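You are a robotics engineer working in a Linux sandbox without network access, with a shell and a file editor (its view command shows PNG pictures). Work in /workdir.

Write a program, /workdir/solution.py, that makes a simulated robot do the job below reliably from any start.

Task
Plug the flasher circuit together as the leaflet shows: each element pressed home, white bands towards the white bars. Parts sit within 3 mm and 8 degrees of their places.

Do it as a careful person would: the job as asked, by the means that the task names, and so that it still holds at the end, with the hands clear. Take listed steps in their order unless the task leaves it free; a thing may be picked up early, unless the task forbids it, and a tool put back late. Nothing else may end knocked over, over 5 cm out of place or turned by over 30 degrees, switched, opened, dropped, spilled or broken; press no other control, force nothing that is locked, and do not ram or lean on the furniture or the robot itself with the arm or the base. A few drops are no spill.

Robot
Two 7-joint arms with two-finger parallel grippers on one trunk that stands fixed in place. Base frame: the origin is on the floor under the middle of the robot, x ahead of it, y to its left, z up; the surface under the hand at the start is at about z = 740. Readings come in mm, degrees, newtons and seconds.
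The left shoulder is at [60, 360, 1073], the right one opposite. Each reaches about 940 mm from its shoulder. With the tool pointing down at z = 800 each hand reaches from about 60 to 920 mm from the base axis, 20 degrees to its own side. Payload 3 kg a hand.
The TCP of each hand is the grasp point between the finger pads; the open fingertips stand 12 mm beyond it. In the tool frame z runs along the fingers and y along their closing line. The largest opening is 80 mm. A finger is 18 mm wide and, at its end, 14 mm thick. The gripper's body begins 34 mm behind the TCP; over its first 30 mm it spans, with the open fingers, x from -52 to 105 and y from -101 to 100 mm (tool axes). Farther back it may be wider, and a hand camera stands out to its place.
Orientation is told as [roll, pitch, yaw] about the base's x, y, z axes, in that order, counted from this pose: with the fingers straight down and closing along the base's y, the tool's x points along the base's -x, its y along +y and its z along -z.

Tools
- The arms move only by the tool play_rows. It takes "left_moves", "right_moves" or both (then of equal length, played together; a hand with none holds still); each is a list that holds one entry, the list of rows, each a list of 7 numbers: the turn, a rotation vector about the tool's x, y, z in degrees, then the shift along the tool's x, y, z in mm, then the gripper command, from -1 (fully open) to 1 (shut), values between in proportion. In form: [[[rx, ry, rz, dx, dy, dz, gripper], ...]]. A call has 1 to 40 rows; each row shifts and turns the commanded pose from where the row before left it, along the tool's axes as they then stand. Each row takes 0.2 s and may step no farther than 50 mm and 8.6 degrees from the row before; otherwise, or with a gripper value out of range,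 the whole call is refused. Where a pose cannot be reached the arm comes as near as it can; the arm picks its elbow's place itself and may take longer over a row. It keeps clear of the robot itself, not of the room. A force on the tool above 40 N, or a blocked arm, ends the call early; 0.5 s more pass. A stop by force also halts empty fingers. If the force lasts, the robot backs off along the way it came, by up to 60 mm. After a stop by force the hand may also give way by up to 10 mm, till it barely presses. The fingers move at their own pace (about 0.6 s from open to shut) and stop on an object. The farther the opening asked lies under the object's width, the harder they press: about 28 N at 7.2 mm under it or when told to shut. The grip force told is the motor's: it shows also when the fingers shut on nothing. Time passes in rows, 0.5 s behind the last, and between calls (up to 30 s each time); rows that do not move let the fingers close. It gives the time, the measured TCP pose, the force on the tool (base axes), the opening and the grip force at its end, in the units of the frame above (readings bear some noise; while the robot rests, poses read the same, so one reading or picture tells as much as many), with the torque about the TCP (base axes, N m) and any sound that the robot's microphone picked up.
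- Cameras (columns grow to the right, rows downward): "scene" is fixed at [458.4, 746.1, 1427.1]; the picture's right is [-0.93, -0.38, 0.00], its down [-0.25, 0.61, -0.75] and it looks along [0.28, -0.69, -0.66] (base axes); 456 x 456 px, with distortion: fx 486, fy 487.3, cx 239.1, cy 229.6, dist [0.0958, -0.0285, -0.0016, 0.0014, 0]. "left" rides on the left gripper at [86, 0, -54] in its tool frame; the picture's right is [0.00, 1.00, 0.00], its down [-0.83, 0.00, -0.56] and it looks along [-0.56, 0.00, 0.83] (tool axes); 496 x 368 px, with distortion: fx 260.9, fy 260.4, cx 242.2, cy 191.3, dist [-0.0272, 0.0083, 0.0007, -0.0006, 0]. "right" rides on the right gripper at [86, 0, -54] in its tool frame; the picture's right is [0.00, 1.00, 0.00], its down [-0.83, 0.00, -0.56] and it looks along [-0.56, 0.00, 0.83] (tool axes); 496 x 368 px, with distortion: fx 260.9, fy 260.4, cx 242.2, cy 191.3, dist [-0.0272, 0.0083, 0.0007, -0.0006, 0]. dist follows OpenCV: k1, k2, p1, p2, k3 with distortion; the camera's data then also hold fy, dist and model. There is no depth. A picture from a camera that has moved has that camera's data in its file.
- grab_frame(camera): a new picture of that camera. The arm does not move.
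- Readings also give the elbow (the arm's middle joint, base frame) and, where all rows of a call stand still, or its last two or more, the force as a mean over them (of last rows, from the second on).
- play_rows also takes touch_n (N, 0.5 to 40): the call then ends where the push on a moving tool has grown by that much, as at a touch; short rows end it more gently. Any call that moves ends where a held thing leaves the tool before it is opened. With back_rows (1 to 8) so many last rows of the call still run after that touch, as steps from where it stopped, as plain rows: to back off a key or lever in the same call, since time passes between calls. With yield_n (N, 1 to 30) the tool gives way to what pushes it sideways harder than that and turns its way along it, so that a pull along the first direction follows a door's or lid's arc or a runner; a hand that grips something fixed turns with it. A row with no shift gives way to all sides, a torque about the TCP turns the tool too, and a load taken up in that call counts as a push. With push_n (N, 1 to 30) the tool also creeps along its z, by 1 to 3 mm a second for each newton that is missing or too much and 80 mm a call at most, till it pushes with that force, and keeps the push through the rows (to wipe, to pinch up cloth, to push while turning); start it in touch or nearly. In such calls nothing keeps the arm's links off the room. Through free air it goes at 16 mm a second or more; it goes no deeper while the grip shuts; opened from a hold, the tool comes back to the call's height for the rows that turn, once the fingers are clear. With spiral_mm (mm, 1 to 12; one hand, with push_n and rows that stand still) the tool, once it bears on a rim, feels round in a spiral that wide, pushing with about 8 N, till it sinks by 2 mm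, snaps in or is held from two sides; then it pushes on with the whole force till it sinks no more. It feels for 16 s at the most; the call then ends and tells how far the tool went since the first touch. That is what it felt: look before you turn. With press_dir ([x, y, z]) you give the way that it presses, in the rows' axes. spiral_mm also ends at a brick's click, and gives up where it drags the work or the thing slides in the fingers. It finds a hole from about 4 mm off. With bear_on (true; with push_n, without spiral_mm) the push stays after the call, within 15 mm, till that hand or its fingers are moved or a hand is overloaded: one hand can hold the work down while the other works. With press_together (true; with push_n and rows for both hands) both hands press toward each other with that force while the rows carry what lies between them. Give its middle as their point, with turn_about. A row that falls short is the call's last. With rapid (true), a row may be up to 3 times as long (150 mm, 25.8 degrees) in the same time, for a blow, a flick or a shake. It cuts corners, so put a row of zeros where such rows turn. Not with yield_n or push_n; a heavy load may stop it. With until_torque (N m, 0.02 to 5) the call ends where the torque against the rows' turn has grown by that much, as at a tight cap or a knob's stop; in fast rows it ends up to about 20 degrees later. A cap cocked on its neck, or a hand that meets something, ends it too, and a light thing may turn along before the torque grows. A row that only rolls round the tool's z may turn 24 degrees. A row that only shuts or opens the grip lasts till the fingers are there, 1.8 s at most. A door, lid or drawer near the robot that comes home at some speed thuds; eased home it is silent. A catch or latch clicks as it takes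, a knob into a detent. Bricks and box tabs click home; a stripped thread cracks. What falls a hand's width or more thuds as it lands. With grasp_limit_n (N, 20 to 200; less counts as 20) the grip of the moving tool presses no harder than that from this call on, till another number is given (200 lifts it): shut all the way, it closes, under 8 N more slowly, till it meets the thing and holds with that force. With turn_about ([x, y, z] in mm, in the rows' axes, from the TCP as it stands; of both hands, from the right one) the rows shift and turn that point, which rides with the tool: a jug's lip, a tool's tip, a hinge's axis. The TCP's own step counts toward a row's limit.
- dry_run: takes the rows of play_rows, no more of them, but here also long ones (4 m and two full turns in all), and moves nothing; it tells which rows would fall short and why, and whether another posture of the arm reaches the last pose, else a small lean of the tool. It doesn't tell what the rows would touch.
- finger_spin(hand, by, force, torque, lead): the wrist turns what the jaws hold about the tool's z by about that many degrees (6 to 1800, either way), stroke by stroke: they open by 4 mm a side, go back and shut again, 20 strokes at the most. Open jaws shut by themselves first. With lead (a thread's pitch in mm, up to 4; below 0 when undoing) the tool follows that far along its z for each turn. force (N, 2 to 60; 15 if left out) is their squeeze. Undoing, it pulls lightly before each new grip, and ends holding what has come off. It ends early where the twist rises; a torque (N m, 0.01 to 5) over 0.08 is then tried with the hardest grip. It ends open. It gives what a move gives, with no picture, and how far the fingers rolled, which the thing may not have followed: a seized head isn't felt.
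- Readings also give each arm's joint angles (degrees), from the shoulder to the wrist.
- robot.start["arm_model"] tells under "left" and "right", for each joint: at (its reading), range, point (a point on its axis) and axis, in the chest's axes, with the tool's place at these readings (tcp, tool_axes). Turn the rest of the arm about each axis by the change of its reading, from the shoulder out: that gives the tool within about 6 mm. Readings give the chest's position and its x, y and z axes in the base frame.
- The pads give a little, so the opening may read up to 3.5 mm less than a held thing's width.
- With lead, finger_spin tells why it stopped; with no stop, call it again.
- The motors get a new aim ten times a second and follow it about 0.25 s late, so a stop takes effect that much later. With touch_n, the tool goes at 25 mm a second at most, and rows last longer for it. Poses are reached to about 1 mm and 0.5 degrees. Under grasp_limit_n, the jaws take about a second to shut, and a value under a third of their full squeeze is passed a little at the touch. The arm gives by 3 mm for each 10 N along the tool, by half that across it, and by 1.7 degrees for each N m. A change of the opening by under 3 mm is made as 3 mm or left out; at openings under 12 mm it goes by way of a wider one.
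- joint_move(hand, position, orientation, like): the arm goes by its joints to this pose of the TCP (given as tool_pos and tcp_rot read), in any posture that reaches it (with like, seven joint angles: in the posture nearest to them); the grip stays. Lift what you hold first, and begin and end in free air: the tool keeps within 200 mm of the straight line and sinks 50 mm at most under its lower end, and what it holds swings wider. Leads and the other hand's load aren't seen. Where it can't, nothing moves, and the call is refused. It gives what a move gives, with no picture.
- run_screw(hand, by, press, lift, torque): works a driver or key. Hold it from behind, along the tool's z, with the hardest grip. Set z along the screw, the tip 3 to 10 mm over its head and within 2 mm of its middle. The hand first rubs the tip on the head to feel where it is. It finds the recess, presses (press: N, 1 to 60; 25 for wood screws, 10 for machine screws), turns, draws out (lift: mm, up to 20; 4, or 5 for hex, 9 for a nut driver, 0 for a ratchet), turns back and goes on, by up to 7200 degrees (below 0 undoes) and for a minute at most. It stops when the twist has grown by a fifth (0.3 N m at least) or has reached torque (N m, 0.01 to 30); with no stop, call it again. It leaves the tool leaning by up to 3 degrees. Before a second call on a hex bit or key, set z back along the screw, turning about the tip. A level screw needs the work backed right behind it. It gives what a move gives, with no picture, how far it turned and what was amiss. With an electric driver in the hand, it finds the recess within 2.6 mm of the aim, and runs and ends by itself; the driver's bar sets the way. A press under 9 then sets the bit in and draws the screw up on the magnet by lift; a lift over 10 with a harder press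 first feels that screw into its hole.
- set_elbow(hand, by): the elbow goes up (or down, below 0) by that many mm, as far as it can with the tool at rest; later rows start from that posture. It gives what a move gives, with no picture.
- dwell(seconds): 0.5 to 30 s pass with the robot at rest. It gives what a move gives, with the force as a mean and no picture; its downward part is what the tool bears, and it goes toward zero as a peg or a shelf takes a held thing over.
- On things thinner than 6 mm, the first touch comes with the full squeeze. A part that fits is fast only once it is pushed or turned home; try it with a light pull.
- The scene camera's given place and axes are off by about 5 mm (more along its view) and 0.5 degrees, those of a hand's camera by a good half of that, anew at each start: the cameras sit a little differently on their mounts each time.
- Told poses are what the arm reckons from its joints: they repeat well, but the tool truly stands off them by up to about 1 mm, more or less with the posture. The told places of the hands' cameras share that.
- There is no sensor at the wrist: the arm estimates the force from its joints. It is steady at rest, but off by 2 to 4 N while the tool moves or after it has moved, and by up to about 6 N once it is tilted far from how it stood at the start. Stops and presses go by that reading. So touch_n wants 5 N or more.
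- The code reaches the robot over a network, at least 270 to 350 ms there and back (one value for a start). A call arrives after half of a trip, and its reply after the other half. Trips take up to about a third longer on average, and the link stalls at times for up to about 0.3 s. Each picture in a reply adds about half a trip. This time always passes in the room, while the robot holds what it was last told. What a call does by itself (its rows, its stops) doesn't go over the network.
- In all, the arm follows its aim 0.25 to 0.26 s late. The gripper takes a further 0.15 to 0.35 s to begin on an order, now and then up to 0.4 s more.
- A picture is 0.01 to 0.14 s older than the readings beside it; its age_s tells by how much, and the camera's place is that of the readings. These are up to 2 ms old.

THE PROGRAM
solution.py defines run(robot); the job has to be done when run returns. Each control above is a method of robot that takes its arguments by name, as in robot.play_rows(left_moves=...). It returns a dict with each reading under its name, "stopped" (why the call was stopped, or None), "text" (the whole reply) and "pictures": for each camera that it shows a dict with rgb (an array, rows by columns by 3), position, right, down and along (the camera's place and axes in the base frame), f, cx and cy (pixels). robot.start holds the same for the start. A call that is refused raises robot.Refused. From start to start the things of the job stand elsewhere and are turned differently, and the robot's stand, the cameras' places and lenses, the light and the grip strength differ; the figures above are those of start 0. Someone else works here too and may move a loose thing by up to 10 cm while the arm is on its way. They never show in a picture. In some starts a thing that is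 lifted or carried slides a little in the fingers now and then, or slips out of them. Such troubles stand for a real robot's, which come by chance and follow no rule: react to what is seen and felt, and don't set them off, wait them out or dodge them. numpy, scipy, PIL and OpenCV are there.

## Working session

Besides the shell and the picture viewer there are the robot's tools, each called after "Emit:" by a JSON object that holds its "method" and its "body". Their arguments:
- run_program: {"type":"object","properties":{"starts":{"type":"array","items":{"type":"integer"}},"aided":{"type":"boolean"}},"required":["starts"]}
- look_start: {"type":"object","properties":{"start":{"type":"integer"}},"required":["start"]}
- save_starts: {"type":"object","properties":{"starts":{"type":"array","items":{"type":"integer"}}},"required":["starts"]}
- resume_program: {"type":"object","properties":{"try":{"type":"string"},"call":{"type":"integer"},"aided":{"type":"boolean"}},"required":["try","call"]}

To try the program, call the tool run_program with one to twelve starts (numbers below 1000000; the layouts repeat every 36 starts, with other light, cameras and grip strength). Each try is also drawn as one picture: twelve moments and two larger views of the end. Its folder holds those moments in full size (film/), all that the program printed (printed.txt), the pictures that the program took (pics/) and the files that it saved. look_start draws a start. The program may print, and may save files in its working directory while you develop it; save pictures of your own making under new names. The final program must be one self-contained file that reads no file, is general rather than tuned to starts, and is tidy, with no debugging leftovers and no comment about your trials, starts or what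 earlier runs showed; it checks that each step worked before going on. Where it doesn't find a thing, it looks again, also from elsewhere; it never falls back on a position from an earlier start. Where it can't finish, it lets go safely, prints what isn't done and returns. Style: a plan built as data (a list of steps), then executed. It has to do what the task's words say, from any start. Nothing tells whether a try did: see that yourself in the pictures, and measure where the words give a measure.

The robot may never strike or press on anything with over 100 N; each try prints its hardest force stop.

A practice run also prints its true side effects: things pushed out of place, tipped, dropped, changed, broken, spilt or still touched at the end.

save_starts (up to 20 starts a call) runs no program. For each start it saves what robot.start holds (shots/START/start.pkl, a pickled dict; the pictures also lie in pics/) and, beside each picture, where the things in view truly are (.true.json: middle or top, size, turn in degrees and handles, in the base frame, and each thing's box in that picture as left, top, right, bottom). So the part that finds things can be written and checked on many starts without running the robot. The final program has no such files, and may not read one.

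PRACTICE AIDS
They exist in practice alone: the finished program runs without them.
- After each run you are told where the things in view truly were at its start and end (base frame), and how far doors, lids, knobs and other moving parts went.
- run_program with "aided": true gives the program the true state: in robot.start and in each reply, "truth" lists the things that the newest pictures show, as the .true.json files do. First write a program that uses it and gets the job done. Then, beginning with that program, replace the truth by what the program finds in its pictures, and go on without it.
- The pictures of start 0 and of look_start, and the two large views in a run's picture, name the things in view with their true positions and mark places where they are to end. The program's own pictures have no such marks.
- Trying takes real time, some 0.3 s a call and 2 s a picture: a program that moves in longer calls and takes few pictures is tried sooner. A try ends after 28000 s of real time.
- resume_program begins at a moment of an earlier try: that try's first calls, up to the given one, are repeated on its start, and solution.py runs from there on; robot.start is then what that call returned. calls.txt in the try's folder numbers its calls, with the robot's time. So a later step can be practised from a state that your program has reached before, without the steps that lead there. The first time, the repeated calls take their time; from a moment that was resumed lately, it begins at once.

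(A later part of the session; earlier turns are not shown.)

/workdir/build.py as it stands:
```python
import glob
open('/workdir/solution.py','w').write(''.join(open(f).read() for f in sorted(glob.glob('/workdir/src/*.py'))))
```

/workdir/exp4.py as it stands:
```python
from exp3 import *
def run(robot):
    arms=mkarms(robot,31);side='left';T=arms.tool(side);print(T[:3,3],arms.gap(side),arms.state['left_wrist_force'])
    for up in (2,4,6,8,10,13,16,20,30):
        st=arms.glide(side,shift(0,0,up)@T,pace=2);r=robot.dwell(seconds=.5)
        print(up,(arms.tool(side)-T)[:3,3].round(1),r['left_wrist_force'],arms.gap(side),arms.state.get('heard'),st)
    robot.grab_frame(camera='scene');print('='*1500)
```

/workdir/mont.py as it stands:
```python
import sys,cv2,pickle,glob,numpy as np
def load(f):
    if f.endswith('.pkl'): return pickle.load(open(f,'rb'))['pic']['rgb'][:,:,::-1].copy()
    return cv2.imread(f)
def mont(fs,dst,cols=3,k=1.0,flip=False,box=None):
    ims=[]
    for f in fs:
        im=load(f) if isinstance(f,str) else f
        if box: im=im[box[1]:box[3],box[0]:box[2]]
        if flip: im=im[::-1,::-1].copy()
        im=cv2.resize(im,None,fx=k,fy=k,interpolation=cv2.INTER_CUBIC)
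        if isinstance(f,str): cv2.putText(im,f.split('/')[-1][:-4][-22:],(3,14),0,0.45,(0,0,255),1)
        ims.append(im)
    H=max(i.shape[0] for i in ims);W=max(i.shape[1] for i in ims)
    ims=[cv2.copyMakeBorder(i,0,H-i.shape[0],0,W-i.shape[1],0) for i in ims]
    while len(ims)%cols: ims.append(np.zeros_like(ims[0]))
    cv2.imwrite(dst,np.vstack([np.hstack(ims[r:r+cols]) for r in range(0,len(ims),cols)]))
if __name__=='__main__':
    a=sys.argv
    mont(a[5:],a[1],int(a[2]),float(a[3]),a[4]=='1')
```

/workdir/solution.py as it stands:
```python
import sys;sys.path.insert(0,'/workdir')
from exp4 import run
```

```bash
cd /workdir && cat src/40_plan.py src/50_arms.py
```

```text
# ---------------------------------------------------------------- grasps

@dataclass(eq=False)
class Grasp:
    """The tool's pose in an element's frame. A rough grasp serves only to carry it to the free table."""
    pose: np.ndarray
    width: float
    flaw: float = 0.0
    rough: bool = False
    family: tuple = ()


def tool_axes(closing, approach):
    return np.array([np.cross(closing, approach), closing, approach]).T


@cache
def grasps_for(kind):
    """The firm ways to hold this kind: by its ends or by its sides."""
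    half, out = kind.half, []
    pad = np.stack(np.meshgrid(np.arange(-8.5, 9), [0.0], np.arange(-9.5, 12)), -1).reshape(-1, 3)
    for axis, angle, sign in product((0, 1), range(0, 360, 15), (1, -1)):
        closing = np.eye(3)[axis]
        approach = turn(closing, angle)[:3, :3] @ -Z
        for back in np.arange(0, abs(approach) @ half + 7, 1.5):
            G = pose(tool_axes(sign * closing, approach), -back * approach)
            area = (abs(apply(G, pad)) <= half).all(1).sum()
            if area >= 80 and clearance(G[None], PALM, kind.boxes)[0] > 2:
                out.append(Grasp(G, 2 * half[axis], 4 * max(0, 1 - area / 230) ** 2 + 0.01 * back, family=(axis, angle, sign)))
    return out


@cache
def skin(kind):
    """Points all over an element, and the area that each stands for."""
    pins = [box((x - 1.8, x + 1.8), 1.8, (-kind.half[2] - PIN, -kind.half[2])) for x in kind.pins]
    points, areas = [], []
    for shape in [kind.body, *pins, *kind.boxes[2:]]:
        size = 2 * np.diag(shape)[:3]
        grid = np.array(list(product(*[np.linspace(-1, 1, 2 + int(s / 3)) for s in size])))
        grid = grid[abs(grid).max(1) == 1]
        points.append(apply(shape, grid))
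        areas.append(np.full(len(grid), 2 * size @ np.roll(size, 1) / len(grid)))
    return np.float32(np.vstack(points)), np.float32(np.concatenate(areas))


def pinches(kind, poses):
    """For any tool poses in an element's frame: how wide it is between the fingers, and how poorly they would hold it."""
    points, areas = skin(kind)
    x, y, z = np.moveaxis(apply(np.float32(inv(poses)), points), -1, 0)
    swept, padded = (abs(x) < 10.3) & (z < 13.3), (abs(x) < 8) & (z < 10.5) & (z > -10)
    reaches, touches, flaws = [], [], 0
    for out in (y, -y):
        reaches.append(np.where(swept, out, -20).max(1))
        weight = padded * areas * np.exp(np.minimum(out - reaches[-1][:, None], 0) / 1.5)
        area = weight.sum(1) + 1
        touches.append(np.c_[(weight * x).sum(1), (weight * z).sum(1)] / area[:, None])
        flaws = flaws + 60 / area + np.clip(touches[-1][:, 1] - 5, 0, None) / 4
    slant = norm(touches[0] - touches[1]) / np.maximum(reaches[0] + reaches[1], 5)
    flaws = flaws + (slant / 0.25) ** 2 + ((reaches[0] - reaches[1]) / 8) ** 2 + np.clip(-26 - z.min(1), 0, None)
    return 2 * np.clip(np.maximum(*reaches), 3, 36), flaws


def best_of_families(grasps, costs):
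    """The indices of each family's cheapest grasp, cheapest first."""
    order = [k for k in np.argsort(costs) if np.isfinite(costs[k])]
    return sorted({grasps[k].family: k for k in order[::-1]}.values(), key=lambda k: costs[k])


def stacked(grasps):
    return np.array([g.pose for g in grasps]).reshape(-1, 4, 4), np.array([g.width for g in grasps]), np.array([g.flaw for g in grasps])


def tilt(poses):
    return np.degrees(np.arccos(np.clip(-poses[..., 2, 2], -1, 1)))


# ---------------------------------------------------------------- planning

def aimed(target, distance, rpy):
    """The tool pose, so oriented, whose camera looks at the target from this distance."""
    camera = tool_pose((0, 0, 0), rpy) @ MOUNT
    return tool_pose(target - distance * camera[:3, 2] - camera[:3, 3], rpy)


@dataclass(eq=False)
class Option:
    """A way to hold an element at one pose: which hand, how, in what posture and opening, at what cost."""
    cost: float
    side: str
    grasp: Grasp
    pose: np.ndarray
    q: np.ndarray
    opening: float


class Planner:
    PASS, LAY = 2.0, 7.0

    def __init__(self, chains, board):
        self.chains, self.board, self.fixed = chains, board, board @ FIXED
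        self.tried = []

    def repetition(self, tools):
        """How much picks at these tool poses resemble the ones that have led nowhere."""
        return sum(2.5 * np.exp(((tools[..., :3, :3] * tool[:3, :3]).sum((-1, -2)) - 3) / 0.15) * (norm((tools - tool)[..., :3, 3]) < 40)
                   for tool in self.tried)

    def options(self, side, grasps, poses, obstacles, least=1.5, plays=(10, 5)):
        """Which of these grasps work on an element at these poses (one, or one each), with room to open."""
        G, widths, flaws = stacked(grasps)
        poses = np.broadcast_to(poses, G.shape)
        tools, chain = poses @ G, self.chains[side]
        costs, openings = np.full(len(G), np.inf), widths.copy()
        floors, walls = self.fixed[:2], np.r_[self.fixed[2:], obstacles]
        live = np.flatnonzero(tilt(tools) < 62)
        live = live[clearance(tools[live], gripper(widths[live] + plays[0]), floors, 3.0) >= least]
        for play in plays:
            room = clearance(tools[live], bite(widths[live] + play), walls, 6.0)
            cost = np.where(room >= least, flaws[live] + (1 - room / 6) ** 2 + 0.1 * (plays[0] - play), np.inf)
            openings[live] = np.where(cost < costs[live], widths[live] + play, openings[live])
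            costs[live] = np.minimum(costs[live], cost)
        live = np.array(best_of_families(grasps, costs), int)
        if not len(live):
            return []
        q, strain = chain.solve(tools[live])
        for goal in (tools[live] @ shift(0, 0, -STROKE), shift(0, 0, STROKE) @ tools[live]):
            strain[~chain.follow(q, goal)[1]] = np.inf
        strain[chain.room(q, self.fixed) < 8] = np.inf
        across = np.maximum(-OUTWARD[side] * tools[live, 1, 3] - 100, 0)
        costs = costs[live] + 1.5 * strain + (tilt(tools[live]) / 60) ** 2 + np.where(across > 200, np.inf, (across / 120) ** 2)
        return sorted((Option(c, side, grasps[k], poses[k], posture, openings[k])
                       for c, k, posture in zip(costs, live, q) if np.isfinite(c)), key=lambda option: option.cost)

    def picks(self, part, obstacles):
        return [option for side in SIDES for option in self.options(side, grasps_for(part.kind), part.pose, obstacles)]

    def makeshifts(self, side, part, obstacles):
        """Rough picks, found by trial, for an element that leaves no room for a firm one."""
        chain, solids, back = self.chains[side], np.r_[self.fixed, obstacles], inv(part.pose)
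        if chain.overreach(pose(DOWN, part.at)[None])[0] > 110:
            return []

        def score(tools):
            widths, flaws = pinches(part.kind, back @ tools)
            room = clearance(tools, bite(widths + 5), solids, 5.0)
            return -(flaws + 2 * (1 - room / 5).clip(0, 1) ** 2 + 2 * (2 - room).clip(0) + (tilt(tools) / 50) ** 4
                     + 0.3 * chain.overreach(tools).clip(0) + self.repetition(tools))

        rng, herds, count = np.random.default_rng(len(self.tried)), 8, 1600
        yaws = (np.arange(count) // (count // herds) + rng.random(count)) * 360 / herds
        tools = np.tile(np.eye(4), (count, 1, 1))
        tools[:, :3, :3] = Rotation.from_euler("zxy", np.c_[yaws, rng.normal(0, 18, (count, 2))], degrees=True).as_matrix() @ DOWN
        tools[:, :3, 3] = part.at + rng.normal(0, 3, (count, 3)) + 6 * Z
        tools, _ = evolve(score, tools.reshape(herds, -1, 4, 4), zip(np.geomspace(4, 0.4, 14), np.geomspace(12, 1.2, 14)), 50, rng)
        grasps = [Grasp(G, width, flaw, True, (k,)) for k, (G, width, flaw) in enumerate(zip(back @ tools, *pinches(part.kind, back @ tools))) if flaw < 12]
        return self.options(side, grasps, part.pose, obstacles, 0.6)

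    def seats(self, kind, place):
        """The poses that an element may have in its place."""
        seat = self.board @ place @ shift(0, 0, kind.half[2])
        return [seat] if kind.banded else [seat, seat @ turn(Z, 180)]

    def plugs(self, side, kind, place, grasps, obstacles, least=2.0):
        firm = [g for g in grasps if not g.rough]
        out = [option for seat in self.seats(kind, place) for option in self.options(side, firm, seat, obstacles, least, (9, 6))]
        for option in out:
            option.cost += (tilt(option.pose @ option.grasp.pose) / 45) ** 2 + 1.5 * (abs(option.grasp.pose[0, 1]) > 0.5)
        return sorted(out, key=lambda option: option.cost)

    def free_spots(self, parts):
        """Places on the bare table before the mat that both hands reach, best first."""
        front = apply(self.board, -150 * X)[0]
        spots = np.array([(x, y, self.board[2, 3] + TABLE) for x in np.arange(400, front - 55, 20) for y in range(-160, 161, 20)])
        room = np.min([norm((spots - part.at)[:, :2]) for part in parts] + [np.full(len(spots), 140)], 0)
        costs = (1 - room / 140) ** 2 * 6 + ((spots[:, 0] - 450) / 100) ** 2 + (spots[:, 1] / 200) ** 2
        return spots[np.argsort(costs)]

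    def lays(self, side, kind, grasp, spot, obstacles, found=None):
        """Ways to lay a held element on its side at the spot; a rough hold may also set it down as it was found, or anyhow."""
        rests = [turn(X, 90), turn(X, -90)]
        if grasp.rough:
            rests += [pose(DOWN @ grasp.pose[:3, :3].T)] + ([] if found is None else [pose(found[:3, :3])])
        poses = np.array([turn(Z, yaw) @ rest for rest in rests for yaw in range(0, 360, 30)])
        heights = 0.8 - lowest(poses, kind.boxes)
        drops = np.maximum(1.5 - lowest(poses @ grasp.pose, gripper(grasp.width + 14)) - heights, 0) * grasp.rough
        poses[:, :3, 3] = spot + np.outer(heights + drops, Z)
        copies = [replace(grasp, family=(k,)) for k in range(len(poses))]
        out = self.options(side, copies, poses, obstacles, 0.5, (14, 8))
        for option in out:
            option.cost += 3 * abs(option.pose[2, [0, 2]]).sum() + 0.2 * option.pose[0, 0] ** 2 + drops[option.grasp.family]
            option.grasp = grasp
        return sorted(out, key=lambda option: option.cost)

    def lookouts(self, side, point, distance, obstacles, count):
        """Tool poses and postures that show this point from directions that differ, and their cost."""
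        chain, solids = self.chains[side], np.r_[self.fixed, obstacles]
        tools = np.array([aimed(point, distance + more, (0, pitch, yaw))
                          for more in (0, 50) for pitch in (-15, 0, 20) for yaw in range(-135, 136, 27)])
        q, strain = chain.solve(tools)
        eyes, spots = (tools @ MOUNT)[:, :3, 3], point + 7 * CORNERS + 4 * Z
        hidden = np.array([(cast(eye, unit(spots - eye), solids)[0] < norm(point - eye) - 22).mean() for eye in eyes])
        costs = strain + 4 * hidden + norm(eyes - point) / 100 + np.maximum(-OUTWARD[side] * tools[:, 1, 3] - 100, 0) / 60
        costs[(clearance(tools, gripper(80.0), solids, 25.0) < 20) | (chain.room(q, self.fixed) < 25)] = np.inf
        chosen, total = [], 0.0
        for _ in range(count):
            k = costs.argmin()
            total += min(costs[k], 9)
            if np.isfinite(costs[k]):
                chosen.append((tools[k], q[k]))
                costs = costs + 3 * np.exp(-(norm(unit(eyes - point) - unit(eyes[k] - point)) / 0.45) ** 2)
        return total, sorted(chosen, key=lambda lookout: lookout[1][6])

    @staticmethod
    def takers(giver, grasps):
        """For each of these grasps: how far its hand stays from the giver's while they change over."""
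        G, widths, _ = stacked(grasps)
        return clearance(G, gripper(widths + 10, STROKE), giver.pose @ gripper(giver.width + 8, STROKE), 10.0)

    def meeting(self, side, giver, taker, obstacles):
        """Where over the table one hand can give an element to the other: its pose and both postures."""
        a, b = -giver.pose[:3, 2], -taker.pose[:3, 2]
        apart = unit(a - b) * OUTWARD[side]
        up = unit(a + b + 0.01 * giver.pose[:3, 0])
        up = unit(up - apart * (up @ apart))
        level = pose(np.array([np.cross(apart, up), apart, up]))
        x = np.clip(self.board[0, 3] - 190, 450, 500)
        poses = np.array([shift(x, 0, self.board[2, 3] + height) @ turn(Z, yaw) @ turn(X, roll) @ turn(Y, pitch) @ level
                          for height in (90, 140) for yaw in (-30, 0, 30) for roll in (-20, 0, 20) for pitch in (-70, -40, -10, 20)])
        costs, postures, balls = (poses[:, 2, 3] - self.board[2, 3]) / 200, [], []
        solids = np.r_[self.fixed, obstacles]
        for hand, grasp in ((side, giver), (OTHER[side], taker)):
            chain, tools = self.chains[hand], poses @ grasp.pose
            q, strain = chain.solve(tools)
            strain[~chain.follow(q, tools @ shift(0, 0, -STROKE - 20))[1]] = np.inf
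            strain[(clearance(tools, gripper(grasp.width + 10, STROKE), solids, 25.0) < 20) | (chain.room(q, self.fixed) < 30)] = np.inf
            costs += strain
            postures.append(q)
            balls.append(chain.balls(q))
        (one, radii), (two, _) = balls
        apart = (norm(one[:, :, None] - two[:, None]) - radii[:, None] - radii).min((1, 2))
        costs += np.where(apart < 30, np.inf, np.maximum(1 - apart / 80, 0))
        best = costs.argmin()
        return (poses[best], postures[0][best], postures[1][best]) if np.isfinite(costs[best]) else None


class Errand:
    """Works out the cheapest way to bring an element of one kind from a hand into one place."""

    def __init__(self, planner, kind, place, parts):
        self.planner, self.kind, self.place = planner, kind, place
        self.obstacles, self.spot = boxes_of(parts), planner.free_spots(parts)[0]
        firm = [g for g in grasps_for(kind) if not g.rough]
        self.plugs = {side: [] if place is None else planner.plugs(side, kind, place, firm, self.obstacles) for side in SIDES}
        rest = shift(0, 0, kind.half[1]) @ turn(X, 90), shift(0, 0, kind.half[1]) @ turn(X, -90)
        firm = [g for g in firm if g.family[0] == 0 and any(tilt(r @ g.pose) < 46 and clearance((r @ g.pose)[None], gripper(g.width), [box(500, 500, (-50, 0))])[0] > 2 for r in rest)]
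        self.layers = [firm[k] for k in best_of_families(firm, stacked(firm)[2])]

    def direct(self, side, grasp):
        if self.place is None:
            return []
        return [(option.cost, [("plug", option)]) for option in self.planner.plugs(side, self.kind, self.place, [grasp], self.obstacles, 1.0)[:1]]

    def passed(self, side, grasp):
        """By way of the other hand."""
        plugs = self.plugs[OTHER[side]]
        room = self.planner.takers(grasp, [option.grasp for option in plugs])
        return [(Planner.PASS + option.cost + (1 - r / 10) ** 2, [("pass", option.grasp), ("plug", option)])
                for option, r in zip(plugs, room) if r >= 2]

    def laid(self, side, grasp, found):
        return [(Planner.LAY + 0.3 * option.cost, [("lay", option)])
                for option in self.planner.lays(side, self.kind, grasp, self.spot, self.obstacles, found)[:1]]

    def roundabout(self, side, grasp):
        """By way of the other hand, which gives it back or lays it down."""
        out = []
        room = self.planner.takers(grasp, self.layers)
        for k in np.argsort(-room)[:6]:
            if room[k] >= 2:
                taker = self.layers[k]
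                ways = self.passed(OTHER[side], taker) or self.laid(OTHER[side], taker, None)
                out += [(cost + Planner.PASS + taker.flaw + (1 - room[k] / 10) ** 2, [("pass", taker)] + moves) for cost, moves in ways]
        return out

    def onward(self, side, grasp, found=None, limit=np.inf):
        """The cost and the moves from holding the element so; no moves if there is no way under the limit."""
        ways = [(limit, [])]
        if not grasp.rough:
            ways += self.direct(side, grasp) + self.passed(side, grasp)
        if min(cost for cost, _ in ways) > Planner.LAY:
            ways += self.laid(side, grasp, found)
        if min(cost for cost, _ in ways) > Planner.LAY + 2 and not grasp.rough:
            ways += self.roundabout(side, grasp)
        return min(ways, key=lambda way: way[0])

    def route(self, part):
        """The cost and the moves for a lying element; grasps like the ones tried before cost more."""
        best = np.inf, []
        for rough in (False, True):
            picks = ([pick for side in SIDES for pick in self.planner.makeshifts(side, part, self.obstacles)] if rough
                     else self.planner.picks(part, self.obstacles))
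            for pick in picks:
                pick.cost += self.planner.repetition(pick.pose @ pick.grasp.pose)
            for pick in sorted(picks, key=lambda option: option.cost)[:40]:
                if pick.cost < best[0]:
                    cost, moves = self.onward(pick.side, pick.grasp, part.pose, best[0] - pick.cost)
                    if moves:
                        best = pick.cost + cost, [("pick", pick)] + moves
            if best[0] < Planner.LAY + 4:
                break
        return best


# ---------------------------------------------------------------- moving the arms

class Arms:
    """The robot's controls, in calibrated poses."""
    DETOURS = ((0, 0), (60, 0), (0, 60), (60, 60), (130, 0), (0, 130), (130, 130))

    def __init__(self, robot):
        self.robot, self.state = robot, robot.start
        self.chains = {side: Chain(robot.start, side) for side in SIDES}
        self.aims = {side: self.told(side) for side in SIDES}
        self.openings = dict.fromkeys(SIDES, 80.0)
        self.mounts, self.offsets = dict.fromkeys(SIDES, MOUNT), dict.fromkeys(SIDES, np.zeros(3))
        self.lens_shifts = {side: robot.start["pictures"][side]["position"] - (self.told(side) @ MOUNT)[:3, 3] for side in SIDES}

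    def told(self, side):
        return tool_pose(self.state[side + "_tool_pos"], self.state[side + "_tcp_rot"])

    def tool(self, side):
        return shift(self.offsets[side]) @ self.told(side)

    def joints(self, side):
        return np.radians(self.state[side + "_joint angles"])

    def gap(self, side):
        return self.state[side + "_finger_gap"]

    def hand(self, side):
        return self.tool(side) @ gripper(self.gap(side))

    def look(self, side):
        view = View(self.robot.grab_frame(camera=side)["pictures"][side])
        view.tool = shift(self.offsets[side] - self.lens_shifts[side]) @ view.camera @ inv(MOUNT)
        view.camera = view.tool @ self.mounts[side]
        view.hands = np.r_[view.tool @ fingers(self.gap(side)), self.hand(OTHER[side])]
        return view

    def play(self, side, steps, **options):
        """Plays rows (shift, then turn); tells why they were stopped, if they were."""
        rows = [[*map(float, step[3:]), *map(float, step[:3]), 1 - self.openings[side] / 40] for step in steps]
        try:
            self.state = self.robot.play_rows(**{side + "_moves": [rows]}, **options)
        except self.robot.Refused as refusal:
            raise Trouble(f"the {side} arm refused its rows: {refusal}") from None
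        for step in steps:
            self.aims[side] = self.aims[side] @ nudge(step)
        if self.state["stopped"] or "push_n" in options or not within(self.aims[side], self.told(side), 6, 4):
            self.aims[side] = self.told(side)
        return self.state["stopped"]

    def glide(self, side, *goals, pace=25.0, **options):
        """Goes straight from goal to goal, at so many mm a row; tells why it was stopped, if it was."""
        steps, at = [], self.aims[side]
        for goal in goals:
            whole = difference(at, shift(-self.offsets[side]) @ goal)
            count = int(max(norm(whole[:3]) / pace, norm(whole[3:]) / 6)) + 1
            poses = [at @ nudge(whole * k / count) for k in range(count + 1)]
            steps += [difference(a, b) for a, b in zip(poses, poses[1:])]
            at = poses[-1]
        for first in range(0, len(steps), 40):
            if self.play(side, steps[first:first + 40], **options):
                break
        return self.state["stopped"]

    def grip(self, side, opening):
        """Brings the fingers to this opening, or shuts them; gives the gap then read."""
        if opening and 1 < abs(opening - self.gap(side)) < 3.5:
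            self.grip(side, opening + (8 if opening < 72 else -8))
        if not opening or abs(opening - self.gap(side)) > 1:
            self.openings[side] = float(opening)
            self.play(side, [np.zeros(6)])
        return self.gap(side)

    def swing(self, side, goal, q, splits=3):
        """Goes by the joints, in shorter legs if the robot finds no way for the whole; tells whether it got there."""
        aim = shift(-self.offsets[side]) @ goal
        rpy = Rotation.from_matrix(aim[:3, :3] @ DOWN).as_euler("xyz", degrees=True)
        try:
            self.state = self.robot.joint_move(hand=side, position=aim[:3, 3].tolist(), orientation=rpy.tolist(),
                                               like=np.degrees(q).tolist())
        except self.robot.Refused:
            if not splits:
                return False
            halfway = (self.joints(side) + q) / 2
            return (self.swing(side, self.chains[side].forward(halfway[None])[0][0], halfway, splits - 1)
                    and self.swing(side, goal, q, splits - 1))
        self.aims[side] = self.told(side) if self.state["stopped"] else aim
        if self.state["stopped"]:
            raise Trouble(f"the {side} arm was stopped on its way: {self.state['stopped']}")
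        return True

    def passable(self, side, start, end, shape, solids, margin):
        """Do the hand's shape and the arm stay clear between these postures, without swinging wide?"""
        chain, q = self.chains[side], np.linspace(start, end, 40)
        tools = chain.forward(q)[0]
        at = tools[:, :3, 3]
        way = np.cumsum(np.r_[0, norm(np.diff(apply(tools, 60 * np.eye(3)), axis=0)).max(1)])
        if norm(np.cross(at - at[0], unit(at[-1] - at[0]))).max() > 220:
            return False
        return all((room >= np.minimum(margin, np.minimum(room[0] + 0.1 * way, room[-1] + 0.1 * (way[-1] - way))) - 2).all()
                   for room in (clearance(tools, shape, solids, margin), chain.room(q, solids)))

    def raised(self, side, tool, q, height):
        """A pose and posture above these, and nearer to the shoulder if the arm is stretched; none if out of reach."""
        chain = self.chains[side]
        inward = chain.points[0] - tool[:3, 3]
        tool = shift(height * (Z + 0.5 * unit(inward * [1, 1, 0]) * (norm(inward) > 650))) @ tool
        q, reached = chain.follow(q[None], tool[None])
        return [(tool, q[0])] if height and reached[0] else []

    def travel(self, side, goal, q, solids, load=()):
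        """Goes to this pose and posture through free air, by way of higher poses where need be."""
        if within(self.tool(side), goal, 1.5, 1):
            return
        shape, refusals = np.r_[gripper(self.gap(side)), np.reshape(load, (-1, 4, 4))], 0
        hubs = np.array([tool_pose((500, y * OUTWARD[side], z), (0, 0, 0)) for y, z in ((200, 940), (330, 1040))])
        middles = [[]] + [[hub] for hub in zip(hubs, self.chains[side].solve(hubs)[0])]
        for margin, middle, (up, down) in product((25.0, 8.0), middles, self.DETOURS):
            route = self.raised(side, self.tool(side), self.joints(side), up) + middle + self.raised(side, goal, q, down) + [(goal, q)]
            postures = [self.joints(side)] + [posture for _, posture in route]
            if refusals < 3 and all(self.passable(side, a, b, shape, solids, margin) for a, b in zip(postures, postures[1:])):
                if all(self.swing(side, *leg) for leg in route):
                    return
                refusals += 1
        raise Trouble(f"no clear way for the {side} arm")
```

```bash
cd /workdir && cat src/60_job.py
```

```text
# ---------------------------------------------------------------- the job

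# Looks for the left hand (mirrored for the right): a point in the board's frame, the distance, the tool's orientation.
BOARD_LOOKS = [((-20, 20, 0), 210, (-30, 5, 0)), ((-30, 40, 0), 210, (0, 5, 45)), ((-30, 20, 0), 200, (0, -20, 0)),
               ((-10, 20, 0), 230, (0, 10, -10)), ((-30, 30, 0), 170, (0, 8, -80))]
TABLE_LOOKS = [((110, 80, MAT), 270, (0, 0, -15)), ((100, 270, MAT), 270, (0, 5, 0)), ((50, 270, MAT), 260, (0, 5, -70)),
               ((-50, 280, MAT), 260, (0, 22, 0)), ((-120, 270, MAT), 260, (0, 10, 60)), ((-200, 260, MAT), 260, (0, 25, 0)),
               ((-200, 70, MAT), 260, (0, 25, 0)), ((-180, 90, MAT), 260, (0, 10, -80))]
CORNER_SPOTS = [(170, 230), (170, -230), (140, 0), (60, 330), (60, -330), (-90, 330), (-90, -330), (0, 170), (0, -170),
                (0, 0), (-230, 0), (-250, 250), (-250, -250)]

# How far an element may have strayed (mm and degrees): as it lies, in the fingers (tool axes), in its seat.
LYING, HELD, SEATED = np.array([[4, 4, 0.4, 0.7, 0.7, 6], [4, 0.4, 4, 0.6, 8, 0.6], [1.5, 1.5, 2.5, 3, 3, 3]])
HOVER = 45.0


class Surprise(Trouble):
    """The board does not look as it should."""


def place_of(step):
    _, x, y, yaw = LEAFLET[step]
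    return shift(x, y, 0) @ turn(Z, yaw)


class Job:
    """What is known of the elements, and the steps that change it."""

    def __init__(self, robot):
        self.arms, self.board, self.planner = Arms(robot), None, None
        self.loose, self.seated, self.views, self.doubted = [], {}, [], set()
        self.holder, self.held, self.grasp = None, None, None

    # ------------------------------------------------------------ moving

    def parts(self, *but):
        return [part for part in self.loose + list(self.seated.values()) if part not in but]

    def nearby(self, part):
        return boxes_of(other for other in self.parts(part) if norm(other.at - part.at) < 200)

    def load(self, side):
        return inv(self.grasp.pose) @ self.held.kind.boxes if side == self.holder else np.zeros((0, 4, 4))

    def solids(self, side):
        """All that this hand has to stay clear of."""
        other = np.r_[self.arms.hand(OTHER[side]), self.arms.tool(OTHER[side]) @ self.load(OTHER[side])]
        if self.planner is None:
            return np.r_[other, [box(1500, 1500, (0, 850))]]
        return np.r_[other, self.planner.fixed, boxes_of(self.parts())]

    def go(self, side, tool, q=None, alone=True):
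        if alone:
            self.park(OTHER[side])
        if q is None:
            (q,), (strain,) = self.arms.chains[side].solve(tool)
            if not np.isfinite(strain):
                raise Trouble(f"out of the {side} arm's reach")
        self.arms.travel(side, tool, q, self.solids(side), self.load(side))

    def park(self, side):
        self.go(side, tool_pose((420, 440 * OUTWARD[side], 980), (0, 0, 0)), alone=False)

    def hover(self, side, tool, q):
        """Goes to this pose, or as near above it as leaves room for a swing."""
        self.park(OTHER[side])
        shape = np.r_[gripper(self.arms.gap(side)), self.load(side)]
        tools = np.array([shift(0, 0, up) @ tool for up in (0, 15, 30, 45, 60)])
        postures, reached = self.arms.chains[side].follow(np.tile(q, (len(tools), 1)), tools)
        best = (clearance(tools, shape, self.solids(side), 10.0) - 100 * ~reached).argmax()
        self.go(side, tools[best], postures[best])

    def release(self, side, opening):
        """Opens the fingers and draws them back."""
        self.arms.grip(side, min(80.0, opening))
        if self.holder == side:
            self.holder = self.held = self.grasp = None
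        self.arms.glide(side, self.arms.tool(side) @ shift(0, 0, -STROKE))

    # ------------------------------------------------------------ seeing

    def look(self, side):
        view = self.arms.look(side)
        even_out(view, self.board)
        return view

    def visit(self, side, lookouts):
        """The views from those of these tool poses (with their postures, if known) that can be reached."""
        views = []
        for tool, q in lookouts:
            try:
                self.go(side, tool, q)
                views.append(self.look(side))
            except Trouble as trouble:
                print(f"  a look is left out: {trouble}")
        return views

    def tour(self, side, looks):
        mirror = np.array([1, OUTWARD[side], 1])
        self.arms.grip(side, 80)
        return self.visit(side, [(aimed(apply(self.board, point * mirror), distance, rpy * mirror * OUTWARD[side]), None)
                                 for point, distance, rpy in looks])

    def close_ups(self, point, distance):
        """Three views of a point, from different directions."""
        obstacles = boxes_of(part for part in self.parts() if norm(part.at - point) > 15)
        ways = {side: self.planner.lookouts(side, point, distance, obstacles, 3) for side in SIDES}
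        side = min(SIDES, key=lambda side: ways[side][0] + abs(self.arms.tool(side)[1, 3]) / 300)
        return self.visit(side, ways[side][1])

    def missing(self):
        kinds = [kind for kind, *_ in LEAFLET]
        for part in self.parts() + [self.held] * (self.held is not None):
            kinds.remove(part.kind)
        return kinds

    def take_stock(self, views):
        """Forgets the elements that these views do not show where they were, and looks for all that are missing."""
        for part in list(self.loose):
            chosen = clear_views(views, part.at, np.r_[self.planner.fixed, self.nearby(part)])
            if len(chosen) >= 2:
                seen = refit(chosen, part, np.eye(3), LYING, self.board, self.nearby(part))
                if (seen.trust < 0.35 or not within(part.pose, seen.pose, 4.5, 10)) and part in self.loose:
                    self.examine(part)
        if views and self.missing():
            found = search(views, self.board, self.missing(), self.parts())
            self.loose += found
            for part in found:
                if part.score < CERTAIN or part.margin < 0.12:
                    self.examine(part)

    def examine(self, part):
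        """Fits a lying element afresh to close views, or forgets it if they do not show it. Gives the views."""
        views = self.close_ups(part.at, 165)
        if len(views) >= 2:
            seen = fit(views, part.kind, part.at, self.board, self.nearby(part), part.pose)
            part.pose, part.score, part.margin = seen.pose, seen.score, seen.margin
            if part.score < 0.36 or any(norm(other.at - part.at) < 12 for other in self.parts(part)):
                self.loose.remove(part)
        return views

    def survey(self):
        self.take_stock([view for side in SIDES for view in self.tour(side, TABLE_LOOKS + BOARD_LOOKS[2:4])])

    def comb(self):
        """Looks into every corner while an element is missing."""
        for x, y in CORNER_SPOTS:
            if self.missing():
                self.take_stock(self.close_ups(apply(self.board, np.array([x, y, MAT])), 190))

    def check_hold(self, views):
        """Learns from these views how the element sits in the fingers; tells whether it sits as a firm grasp should."""
        tool = views[0].tool
        expected, axes, slack = replace(self.held, pose=tool @ inv(self.grasp.pose)), tool[:3, :3], HELD
        if len(views) == 1:
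            # One view does not tell distance well, so along its line of sight the element is kept where it was.
            sight = unit(np.cross(axes[:, 1], expected.at - views[0].camera[:3, 3]))
            axes, slack = tool_axes(axes[:, 1], sight), HELD * [0.1, 1, 1, 1, 1, 1]
        seen = refit(views, expected, axes, slack, self.board, boxes_of(self.parts()))
        firm = seen.trust > 0.12 and seen.margin > -0.35 and (len(views) > 1 or within(expected.pose, seen.pose, 4.5, 14))
        self.grasp = replace(self.grasp, pose=inv(seen.pose) @ tool, rough=not firm)
        return firm

    def find_seat(self, view, step, seat):
        """Where the hand has to aim for this seat, by the sockets that its camera shows."""
        which, pixels = find_rings(view, self.board, 6.0)
        due = rings_due(view, self.board, np.r_[view.tool @ self.load(self.holder), boxes_of(self.parts())])
        lacking = np.setdiff1d(due, which)
        covered = (norm(SOCKETS[lacking] - place_of(step)[:3, 3]) < 11).any()
        if step not in self.doubted and (covered or len(lacking) > len(due) / 2):
            self.doubted.add(step)
            raise Surprise("the sockets are not to be seen where they should be")
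        return view.camera @ inv(register(view, self.board, which, pixels)) @ seat

    def check_seat(self, step, views):
        """Counts an element as loose again if these views, and then closer ones, show it out of its seat."""
        part = self.seated[step]

        def sits(views, mm, degrees):
            seen = refit(views, part, np.eye(3), SEATED, self.board, self.nearby(part))
            return seen.trust > 0.25 and within(part.pose, seen.pose, mm, degrees)

        if not (views and sits(views, 5, 10)):
            views = self.close_ups(part.at, 165)
            if len(views) >= 2 and not sits(views, 6, 15):
                self.loose.append(self.seated.pop(step))
                raise Trouble(f"the {part.kind.name} is not in its seat")

    # ------------------------------------------------------------ handling one element

    def still_held(self):
        if self.arms.gap(self.holder) < 4:
            raise Trouble(f"the {self.held.kind.name} is not in the fingers")

    def pick(self, part, option):
        side, grasp, arms = option.side, option.grasp, self.arms
        self.planner.tried.append(part.pose @ grasp.pose)
        arms.grip(side, option.opening)
        self.hover(side, part.pose @ grasp.pose @ shift(0, 0, -STROKE), option.q)
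        seen = refit([self.look(side)], part, np.eye(3), LYING, self.board, self.nearby(part))
        if seen.trust > 0.3 and seen.margin > -0.2 and within(part.pose, seen.pose, 7, 12):
            part.pose = seen.pose
        elif part not in self.doubted:
            self.doubted.add(part)
            raise Trouble(f"the {part.kind.name} does not lie as expected")
        self.doubted.discard(part)
        tool = part.pose @ grasp.pose
        if clearance(tool[None], bite(option.opening), np.r_[self.planner.fixed, self.nearby(part)])[0] < -0.7:
            raise Trouble(f"no room to grasp the {part.kind.name} so")
        arms.glide(side, tool @ shift(0, 0, -STROKE), tool, touch_n=8)
        if not within(arms.tool(side), tool, 3.5, 5):
            raise Trouble(f"the fingers did not get round the {part.kind.name}")
        gap = arms.grip(side, 0)
        self.loose.remove(part)
        self.holder, self.held = side, part
        self.grasp = replace(grasp, rough=grasp.rough or abs(gap + 0.6 - grasp.width) > 1.5)
        self.still_held()
        arms.glide(side, shift(0, 0, STROKE) @ tool, pace=15)
        self.still_held()

    def hand_over(self, grasp):
        giver, taker, arms = self.holder, OTHER[self.holder], self.arms
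        meeting = self.planner.meeting(giver, self.grasp, grasp, boxes_of(self.parts()))
        if meeting is None:
            raise Trouble("the hands find no way to meet")
        at, giver_q, taker_q = meeting
        self.go(giver, at @ self.grasp.pose, giver_q)
        self.still_held()
        arms.grip(taker, grasp.width + 10)
        ready = at @ grasp.pose @ shift(0, 0, -STROKE - 20)
        self.go(taker, ready, arms.chains[taker].follow(taker_q[None], ready[None])[0][0], alone=False)
        views = [self.look(giver), self.look(taker)]
        self.still_held()
        if not self.check_hold(views) or self.planner.takers(self.grasp, [grasp])[0] < 0.5:
            return
        tool = views[0].tool @ inv(self.grasp.pose) @ grasp.pose
        arms.glide(taker, tool @ shift(0, 0, -45))
        arms.glide(taker, tool, touch_n=8)
        if not within(arms.tool(taker), tool, 3, 5) or abs(arms.grip(taker, 0) + 0.6 - grasp.width) > 2:
            self.release(taker, grasp.width + 10)
            raise Trouble(f"the {taker} hand did not get hold of the {self.held.kind.name}")
        opening, self.holder, self.grasp = self.grasp.width + 9, taker, grasp
        self.release(giver, opening)
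        self.park(giver)
        self.still_held()

    def lay(self, option):
        side, part, arms = self.holder, self.held, self.arms
        tool = option.pose @ self.grasp.pose
        self.hover(side, shift(0, 0, HOVER) @ tool, option.q)
        self.still_held()
        arms.glide(side, shift(0, 0, HOVER) @ tool, tool, touch_n=7)
        self.still_held()
        part.pose = shift(0, 0, self.board[2, 3] + TABLE - lowest(option.pose, part.kind.boxes)) @ option.pose
        self.release(side, max(option.opening, arms.gap(side) + 8))
        self.loose.append(part)
        seen = refit([self.look(side)], part, np.eye(3), LYING, self.board, self.nearby(part))
        if seen.trust > 0.6 and seen.margin > 0.1 and abs(part.pose[2, 1]) > 0.99 and within(part.pose, seen.pose, 5, 10):
            part.pose = seen.pose
        else:
            self.examine(part)
            if part not in self.loose:
                raise Trouble(f"the {part.kind.name} did not stay where it was laid")

    def press(self, tool, spiral):
        """Feels the pins into their sockets and presses on to this tool pose; tells whether the element went home."""
        side, arms = self.holder, self.arms
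        for force, width in ((22, spiral), (30, 1)):
            arms.play(side, np.zeros((3, 6)), push_n=force, spiral_mm=width, press_dir=(-tool[2, :3]).tolist())
            off = (arms.tool(side) - tool)[:3, 3]
            if "snap" in str(arms.state.get("heard")):
                return True
            if off[2] > PIN - 4:
                break
        return off[2] < 1.5 and norm(off[:2]) < 4

    def plug(self, option, step):
        side, arms, kind = self.holder, self.arms, self.held.kind
        self.hover(side, shift(0, 0, HOVER) @ option.pose @ self.grasp.pose, option.q)
        for spiral in (3, 5):
            self.still_held()
            view = self.look(side)
            if not (self.check_hold([view]) and self.planner.plugs(side, kind, place_of(step), [self.grasp], boxes_of(self.parts()), 0.0)):
                return
            tool = self.find_seat(view, step, option.pose) @ self.grasp.pose
            arms.glide(side, shift(0, 0, HOVER) @ tool, shift(0, 0, PIN + 9) @ tool)
            self.still_held()
            arms.glide(side, shift(0, 0, PIN + 2.5) @ tool, touch_n=8)
            self.still_held()
            if self.press(tool, spiral):
                self.held.pose, self.seated[step] = option.pose, self.held
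                self.release(side, option.opening)
                self.check_seat(step, [self.look(side)])
                return self.planner.tried.clear()
            arms.glide(side, shift(0, 0, HOVER) @ tool, pace=12)
        raise Trouble(f"the {kind.name} does not go home")

    def carry(self, errand, step):
        """Makes the cheapest next move with the held element, till it is out of the hands."""
        actions = {"pass": self.hand_over, "lay": self.lay, "plug": lambda option: self.plug(option, step)}
        for _ in range(5):
            moves = errand.onward(self.holder, self.grasp, self.held.pose)[1]
            if not moves:
                break
            move, how = moves[0]
            actions[move](how)
            if self.held is None:
                return
        raise Trouble(f"no way on with the {self.held.kind.name}")

    def put_down(self):
        """Lays whatever is held on the free table."""
        self.grasp = replace(self.grasp, rough=True)
        options = [option for spot in self.planner.free_spots(self.parts())[:24:8]
                   for option in self.planner.lays(self.holder, self.held.kind, self.grasp, spot, boxes_of(self.parts()))]
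        if not options:
            raise Trouble(f"no place to lay the {self.held.kind.name} down")
        self.lay(min(options, key=lambda option: option.cost))

    def free_the_hands(self):
        """Gets both hands away from whatever they are near, and empty."""
        arms = self.arms
        if self.held is not None and arms.gap(self.holder) < 4:
            self.holder = self.held = self.grasp = None
        for side in sorted(SIDES, key=lambda side: side == self.holder):
            tool = arms.tool(side)
            if side == self.holder:
                if tool[2, 3] < self.board[2, 3] + 50:
                    arms.glide(side, shift(0, 0, HOVER) @ tool, pace=12)
                self.put_down()
            elif clearance(tool[None], gripper(arms.gap(side)), self.solids(side), 25.0)[0] < 12:
                self.release(side, arms.gap(side) + 8 * (arms.openings[side] == 0))

    def recover(self, part, trouble):
        """After a trouble: frees the hands, and finds out anew how things lie."""
        near = part.at if self.holder is None else self.arms.tool(self.holder)[:3, 3]
        handled = self.held is not None
        self.free_the_hands()
        if part in self.loose and not handled:
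            self.take_stock(self.examine(part))
        if self.missing():
            self.take_stock(self.close_ups(np.r_[near[:2], self.board[2, 3] + MAT], 250))
        if self.missing() or isinstance(trouble, Surprise):
            self.survey()

    def attempt(self, part, errand, moves, step=None):
        """Picks the element up and carries it on; whatever happens, ends with empty hands."""
        print(f"  {part.kind.name}, {moves[0][1].side} hand: {', '.join(move for move, _ in moves)}")
        try:
            self.pick(part, moves[0][1])
            self.carry(errand, step)
        except Trouble as trouble:
            for _ in range(3):
                print(f"  {trouble}")
                try:
                    return self.recover(part, trouble)
                except Trouble as another:
                    trouble = another
            raise trouble

    def set_aside(self, part):
        """Moves an element to the free table; tells whether there was a way."""
        errand = Errand(self.planner, part.kind, None, self.parts(part))
        moves = errand.route(part)[1]
        if moves:
            self.attempt(part, errand, moves)
        return bool(moves)

    def in_the_way(self, part, cost, step):
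        """The other loose elements that should be moved before this one goes to its place."""
        place = (self.board @ place_of(step))[:3, 3]
        for other in sorted(self.loose, key=lambda other: min(norm(other.at - part.at), norm(other.at - place)))[:5]:
            if other is not part:
                if norm(other.at - place) < 55 and (abs(apply(inv(self.board), other.at)[:2]) < (105, 147)).all():
                    yield other
                elif cost > 12 and Errand(self.planner, part.kind, place_of(step), self.parts(part, other)).route(part)[0] < cost - 2:
                    yield other

    # ------------------------------------------------------------ the plan's steps

    def find_the_board(self):
        views = []
        for x, y in ((540, 200), (600, 120), (480, 280)):
            for side in SIDES:
                self.go(side, tool_pose((x, y * OUTWARD[side], 1000), (0, 0, -25 * OUTWARD[side])), alone=False)
                views.append((side, self.arms.look(side)))
            self.board = find_board([view for _, view in views[-2:]])
            if self.board is not None:
                self.planner, self.views = Planner(self.arms.chains, self.board), views
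                return
        raise Trouble("the board is not to be seen")

    def calibrate_cameras(self):
        arms, shots, others = self.arms, self.views, []
        for side in SIDES:
            shots += [(side, view) for view in self.tour(side, BOARD_LOOKS)]
            others += [(side, view) for view in self.tour(side, TABLE_LOOKS)]
        self.board, arms.mounts, arms.offsets = calibrate(shots, self.board)
        self.planner, self.views = Planner(arms.chains, self.board), [view for _, view in shots + others]
        for side, view in shots + others:
            view.tool = shift(arms.offsets[side]) @ view.tool
            view.camera = view.tool @ arms.mounts[side]
            even_out(view, self.board)

    def find_the_elements(self):
        self.take_stock(self.views)
        self.views = []
        self.comb()

    def make_room(self):
        """Sets aside the elements that the growing circuit would shut in."""
        for part in list(self.loose):
            if part in self.loose and (abs(apply(inv(self.board), part.at)[:2]) < (210, 260)).all():
                last = max(k for k, (kind, *_) in enumerate(LEAFLET) if kind is part.kind)
                built = [Part(LEAFLET[k][0], self.planner.seats(LEAFLET[k][0], place_of(k))[0]) for k in range(last)]
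                later = Errand(self.planner, part.kind, None, built).route(part)[0]
                if later > 10.5 and Errand(self.planner, part.kind, None, self.parts(part)).route(part)[0] < later - 1:
                    self.set_aside(part)

    def place(self, step):
        kind = LEAFLET[step][0]
        for _ in range(10):
            if step in self.seated:
                return
            for look in (self.survey, self.comb):
                if all(part.kind is not kind for part in self.loose):
                    look()
            routes = []
            for part in self.loose:
                if part.kind is kind:
                    errand = Errand(self.planner, kind, place_of(step), self.parts(part))
                    routes.append((*errand.route(part), part, errand))
            if not routes:
                raise Trouble(f"no {kind.name} is to be seen")
            cost, moves, part, errand = min(routes, key=lambda route: route[0])
            if not any(self.set_aside(other) for other in self.in_the_way(part, cost, step)):
                if moves:
                    self.attempt(part, errand, moves, step)
                else:
                    self.planner.tried.append(part.pose)
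                    self.take_stock(self.examine(part))
        if step not in self.seated:
            raise Trouble(f"the {kind.name} could not be plugged in")

    def check_the_circuit(self):
        views = [view for side in SIDES for view in self.tour(side, BOARD_LOOKS[1:4])]
        for step, part in list(self.seated.items()):
            try:
                self.check_seat(step, clear_views(views, part.at + 8 * Z, self.nearby(part)))
            except Trouble as trouble:
                print(f"  {trouble}")
                self.recover(part, trouble)

    def withdraw(self):
        try:
            if self.planner is not None:
                self.free_the_hands()
        finally:
            if self.held is not None:
                self.arms.glide(self.holder, shift(0, 0, -250) @ self.arms.tool(self.holder), touch_n=7)
                self.release(self.holder, self.arms.gap(self.holder) + 10)
            for side in SIDES:
                self.park(side)


# The plan: each entry holds a step and its arguments. The job cannot go on without the steps that prepare it.
PREPARATION = [(Job.find_the_board,), (Job.calibrate_cameras,)]
PLUGGING = [(Job.place, step) for step in range(len(LEAFLET))]
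PLAN = [*PREPARATION, (Job.find_the_elements,), (Job.make_room,), *PLUGGING, (Job.check_the_circuit,), *PLUGGING]


def carry_out(job, action, *arguments):
    """Runs one step of the plan; tells whether it worked."""
    try:
        action(job, *arguments)
    except Trouble as trouble:
        print(f"Step {action.__name__} failed: {trouble}")
        return False
    return True


def run(robot):
    job = Job(robot)
    for entry in PLAN:
        if not carry_out(job, *entry) and (entry in PREPARATION or job.held is not None):
            break
    carry_out(job, Job.withdraw)
    undone = [f"{kind.name} at ({x}, {y})" for step, (kind, x, y, _) in enumerate(LEAFLET) if step not in job.seated]
    print("Not done: " + ", ".join(undone) if undone else "All elements are plugged in.")
```

```bash
cd /workdir && python build.py && (python -m pyflakes solution.py 2>&1 | head; python -c "import solution; print('ok')"); cat dev.py | head -60; cat t_plan.py; ls shots; nproc; free -m; uptime
```

```text
python3.13: No module named pyflakes
ok
import glob,pickle,time,os,sys
for _f in sorted(glob.glob('/workdir/src/*.py')): exec(compile(open(_f).read(),_f,'exec'))
np.set_printoptions(precision=2,suppress=True,linewidth=200)
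def dataset(s,tags=('over','cal','survey')):
    f=sorted(glob.glob(f'/workdir/runs/*_start{s}/data.pkl'))[-1]
    d=pickle.load(open(f,'rb'));st=d['start'];shots=[]
    for n in d['snaps'][:-1]:
        h=n['cam'];v=View(n['pic'])
        off=View(st['pictures'][h]).camera[:3,3]-(tool_pose(st[h+'_tool_pos'],st[h+'_tcp_rot'])@MOUNT)[:3,3]
        v.tool=shift(-off)@v.camera@inv(MOUNT);v.tag=n['tag'];v.side=h;shots.append((h,v))
    cf=f.replace('data.pkl','cal.pkl')
    if not os.path.exists(cf):
        B=find_board([v for h,v in shots[:2]])
        pickle.dump(calibrate([x for x in shots if x[1].tag!='survey'],B),open(cf,'wb'))
    B,M,A=pickle.load(open(cf,'rb'))
    for h,v in shots: v.tool=shift(A[h])@v.tool;v.camera=v.tool@M[h];v.hands=v.tool@fingers(80.)
    return B,[v for h,v in shots if v.tag in tags],all_truth(d),st
def ortho(views,plane,xr,yr,k=2,grid=0,med=True):
    xs=np.arange(xr[1],xr[0],-1/k);ys=np.arange(yr[1],yr[0],-1/k)
    P=apply(plane,np.stack(np.meshgrid(xs,ys,[0.],indexing='ij'),-1)[:,:,0]);st=[]
    for v in views:
        px=v.project(P);im=sample(v.rgb,px,cv2.INTER_CUBIC).astype(np.float32);im[~v.inside(px)]=np.nan;st.append(im)
    import warnings;warnings.simplefilter('ignore')
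    im=np.nan_to_num(np.nanmedian(st,0)).astype(np.uint8)[:,:,::-1].copy()
    if grid:
        o=im.copy()
        for x in range(int(np.ceil(xr[0]/grid))*grid,int(xr[1]),grid):
            u=int(round((xr[1]-x)*k));cv2.line(o,(0,u),(9999,u),(0,255,0),1)
        for y in range(int(np.ceil(yr[0]/grid))*grid,int(yr[1]),grid):
            u=int(round((yr[1]-y)*k));cv2.line(o,(u,0),(u,9999),(0,255,0),1)
        im=cv2.addWeighted(im,.8,o,.2,0)
        for x in range(int(np.ceil(xr[0]/grid))*grid,int(xr[1]),grid): cv2.putText(im,str(x),(0,int(round((xr[1]-x)*k))-1),0,.33,(0,0,255),1)
        for y in range(int(np.ceil(yr[0]/grid))*grid,int(yr[1]),grid): cv2.putText(im,str(y),(int(round((yr[1]-y)*k))+1,10),0,.33,(0,0,255),1)
    return im
_C=np.array([[i,j,k] for i in(-1,1) for j in(-1,1) for k in(-1,1)],float)
_E=[(a,b) for a in range(8) for b in range(a) if abs(_C[a]-_C[b]).sum()==2]
def wire(v,boxes,centre=None,half=60,k=4,col=(0,255,0),rgb=None,text=None):
    "boxes: (pose, half sizes)"
    im=(v.rgb if rgb is None else rgb)[:,:,::-1]
    if centre is None: o=np.zeros(2);im=cv2.resize(im,None,fx=k,fy=k,interpolation=cv2.INTER_CUBIC)
    else:
        o=np.round(v.project(np.array(centre,float)))-half
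        M=np.array([[k,0,-o[0]*k+(k-1)/2],[0,k,-o[1]*k+(k-1)/2]],float);im=cv2.warpAffine(np.ascontiguousarray(im),M,(int(2*half*k),int(2*half*k)),flags=cv2.INTER_CUBIC)
    raw=im.copy()
    for T in boxes:
        c=apply(inv(T),v.camera[:3,3]);h=np.ones(3)
        for a,b in _E:
            ax=[i for i in range(3) if _C[a][i]==_C[b][i]]
            if not any(c[i]*_C[a][i]>h[i] for i in ax): continue
            P=apply(T,np.linspace(_C[a]*h,_C[b]*h,12))
            if ((P-v.camera[:3,3])@v.camera[:3,2]).min()<10: continue
            p=(v.project(P)-o)*k+(k-1)/2
            cv2.polylines(im,[np.round(p*16).astype(np.int32)],False,col,1,cv2.LINE_AA,4)
    im=cv2.addWeighted(im,.55,raw,.45,0)[::-1,::-1].copy()
    if text: cv2.putText(im,text,(2,11),0,.4,(0,0,255),1)
    return im
def bx(B,x,y,z):
    return B@shift(np.mean(x),np.mean(y),np.mean(z)),[abs(x[1]-x[0])/2,abs(y[1]-y[0])/2,abs(z[1]-z[0])/2]
from mont import mont
def best_views(V,p,n=4,border=25):
from dev import *
def load(s):
    B=pickle.load(open(sorted(glob.glob(f'/workdir/runs/*_start{s}/cal.pkl'))[-1],'rb'))[0];st=pickle.load(open(f'/workdir/shots/{s}/start.pkl','rb'))
    P=[Part(next(k for k in KINDS if k.name==n),T) for n,T in pickle.load(open(f'/workdir/parts{s}.pkl','rb'))]
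    return Planner({h:Chain(st,h) for h in SIDES},B),P
def desc(moves):
    o=[]
    for n,m in moves:
        o.append(f'{m.side[0].upper()}'+(f'~{abs(m.grasp.pose[:3,1]).round(1)} f{m.grasp.flaw:.1f} t{tilt(m.pose@m.grasp.pose):.0f}' if m.grasp.rough else f'{m.grasp.family}') if n=='pick' else n+(f'{tilt(m.pose@m.grasp.pose):.0f}' if n=='plug' else ''))
    return ' '.join(o).replace(', ',',')
if __name__=='__main__':
  for s in map(int,sys.argv[1:]):
    pl,P=load(s);loose=list(P);out=[];t0=time.time();n={}
    for kind,x,y,yaw in LEAFLET:
        place=shift(x,y,0)@turn(Z,yaw);c=[]
        for p in loose:
            if p.kind is kind: c.append((*Errand(pl,kind,place,[o for o in P if o is not p]).route(p),p))
        if not c: continue
        cost,moves,p=min(c,key=lambda x:x[0]);key='-'.join(m for m,_ in moves[1:]) or 'NONE';n[key]=n.get(key,0)+1
        if not moves or moves[0][1].grasp.rough or cost>9.5: out.append(f'{kind.name[:6]}{apply(inv(pl.board),p.at)[:2].round()} {cost:.1f} {desc(moves)}')
        loose.remove(p);p.pose=pl.seats(kind,place)[0]
    print(s,f'{time.time()-t0:.0f}s',n,' | '.join(out),flush=True)
0
1
10
11
12
13
14
15
16
17
18
19
2
20
21
22
23
24
25
26
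27
28
29
3
30
31
32
33
34
35
4
5
6
7
8
9
2
               total        used        free      shared  buff/cache   available
Mem:            3984         380        3492          13         338        3604
Swap:              0           0           0
 13:46:12 up  6:27,  0 users,  load average: 0.60, 0.86, 0.60
```

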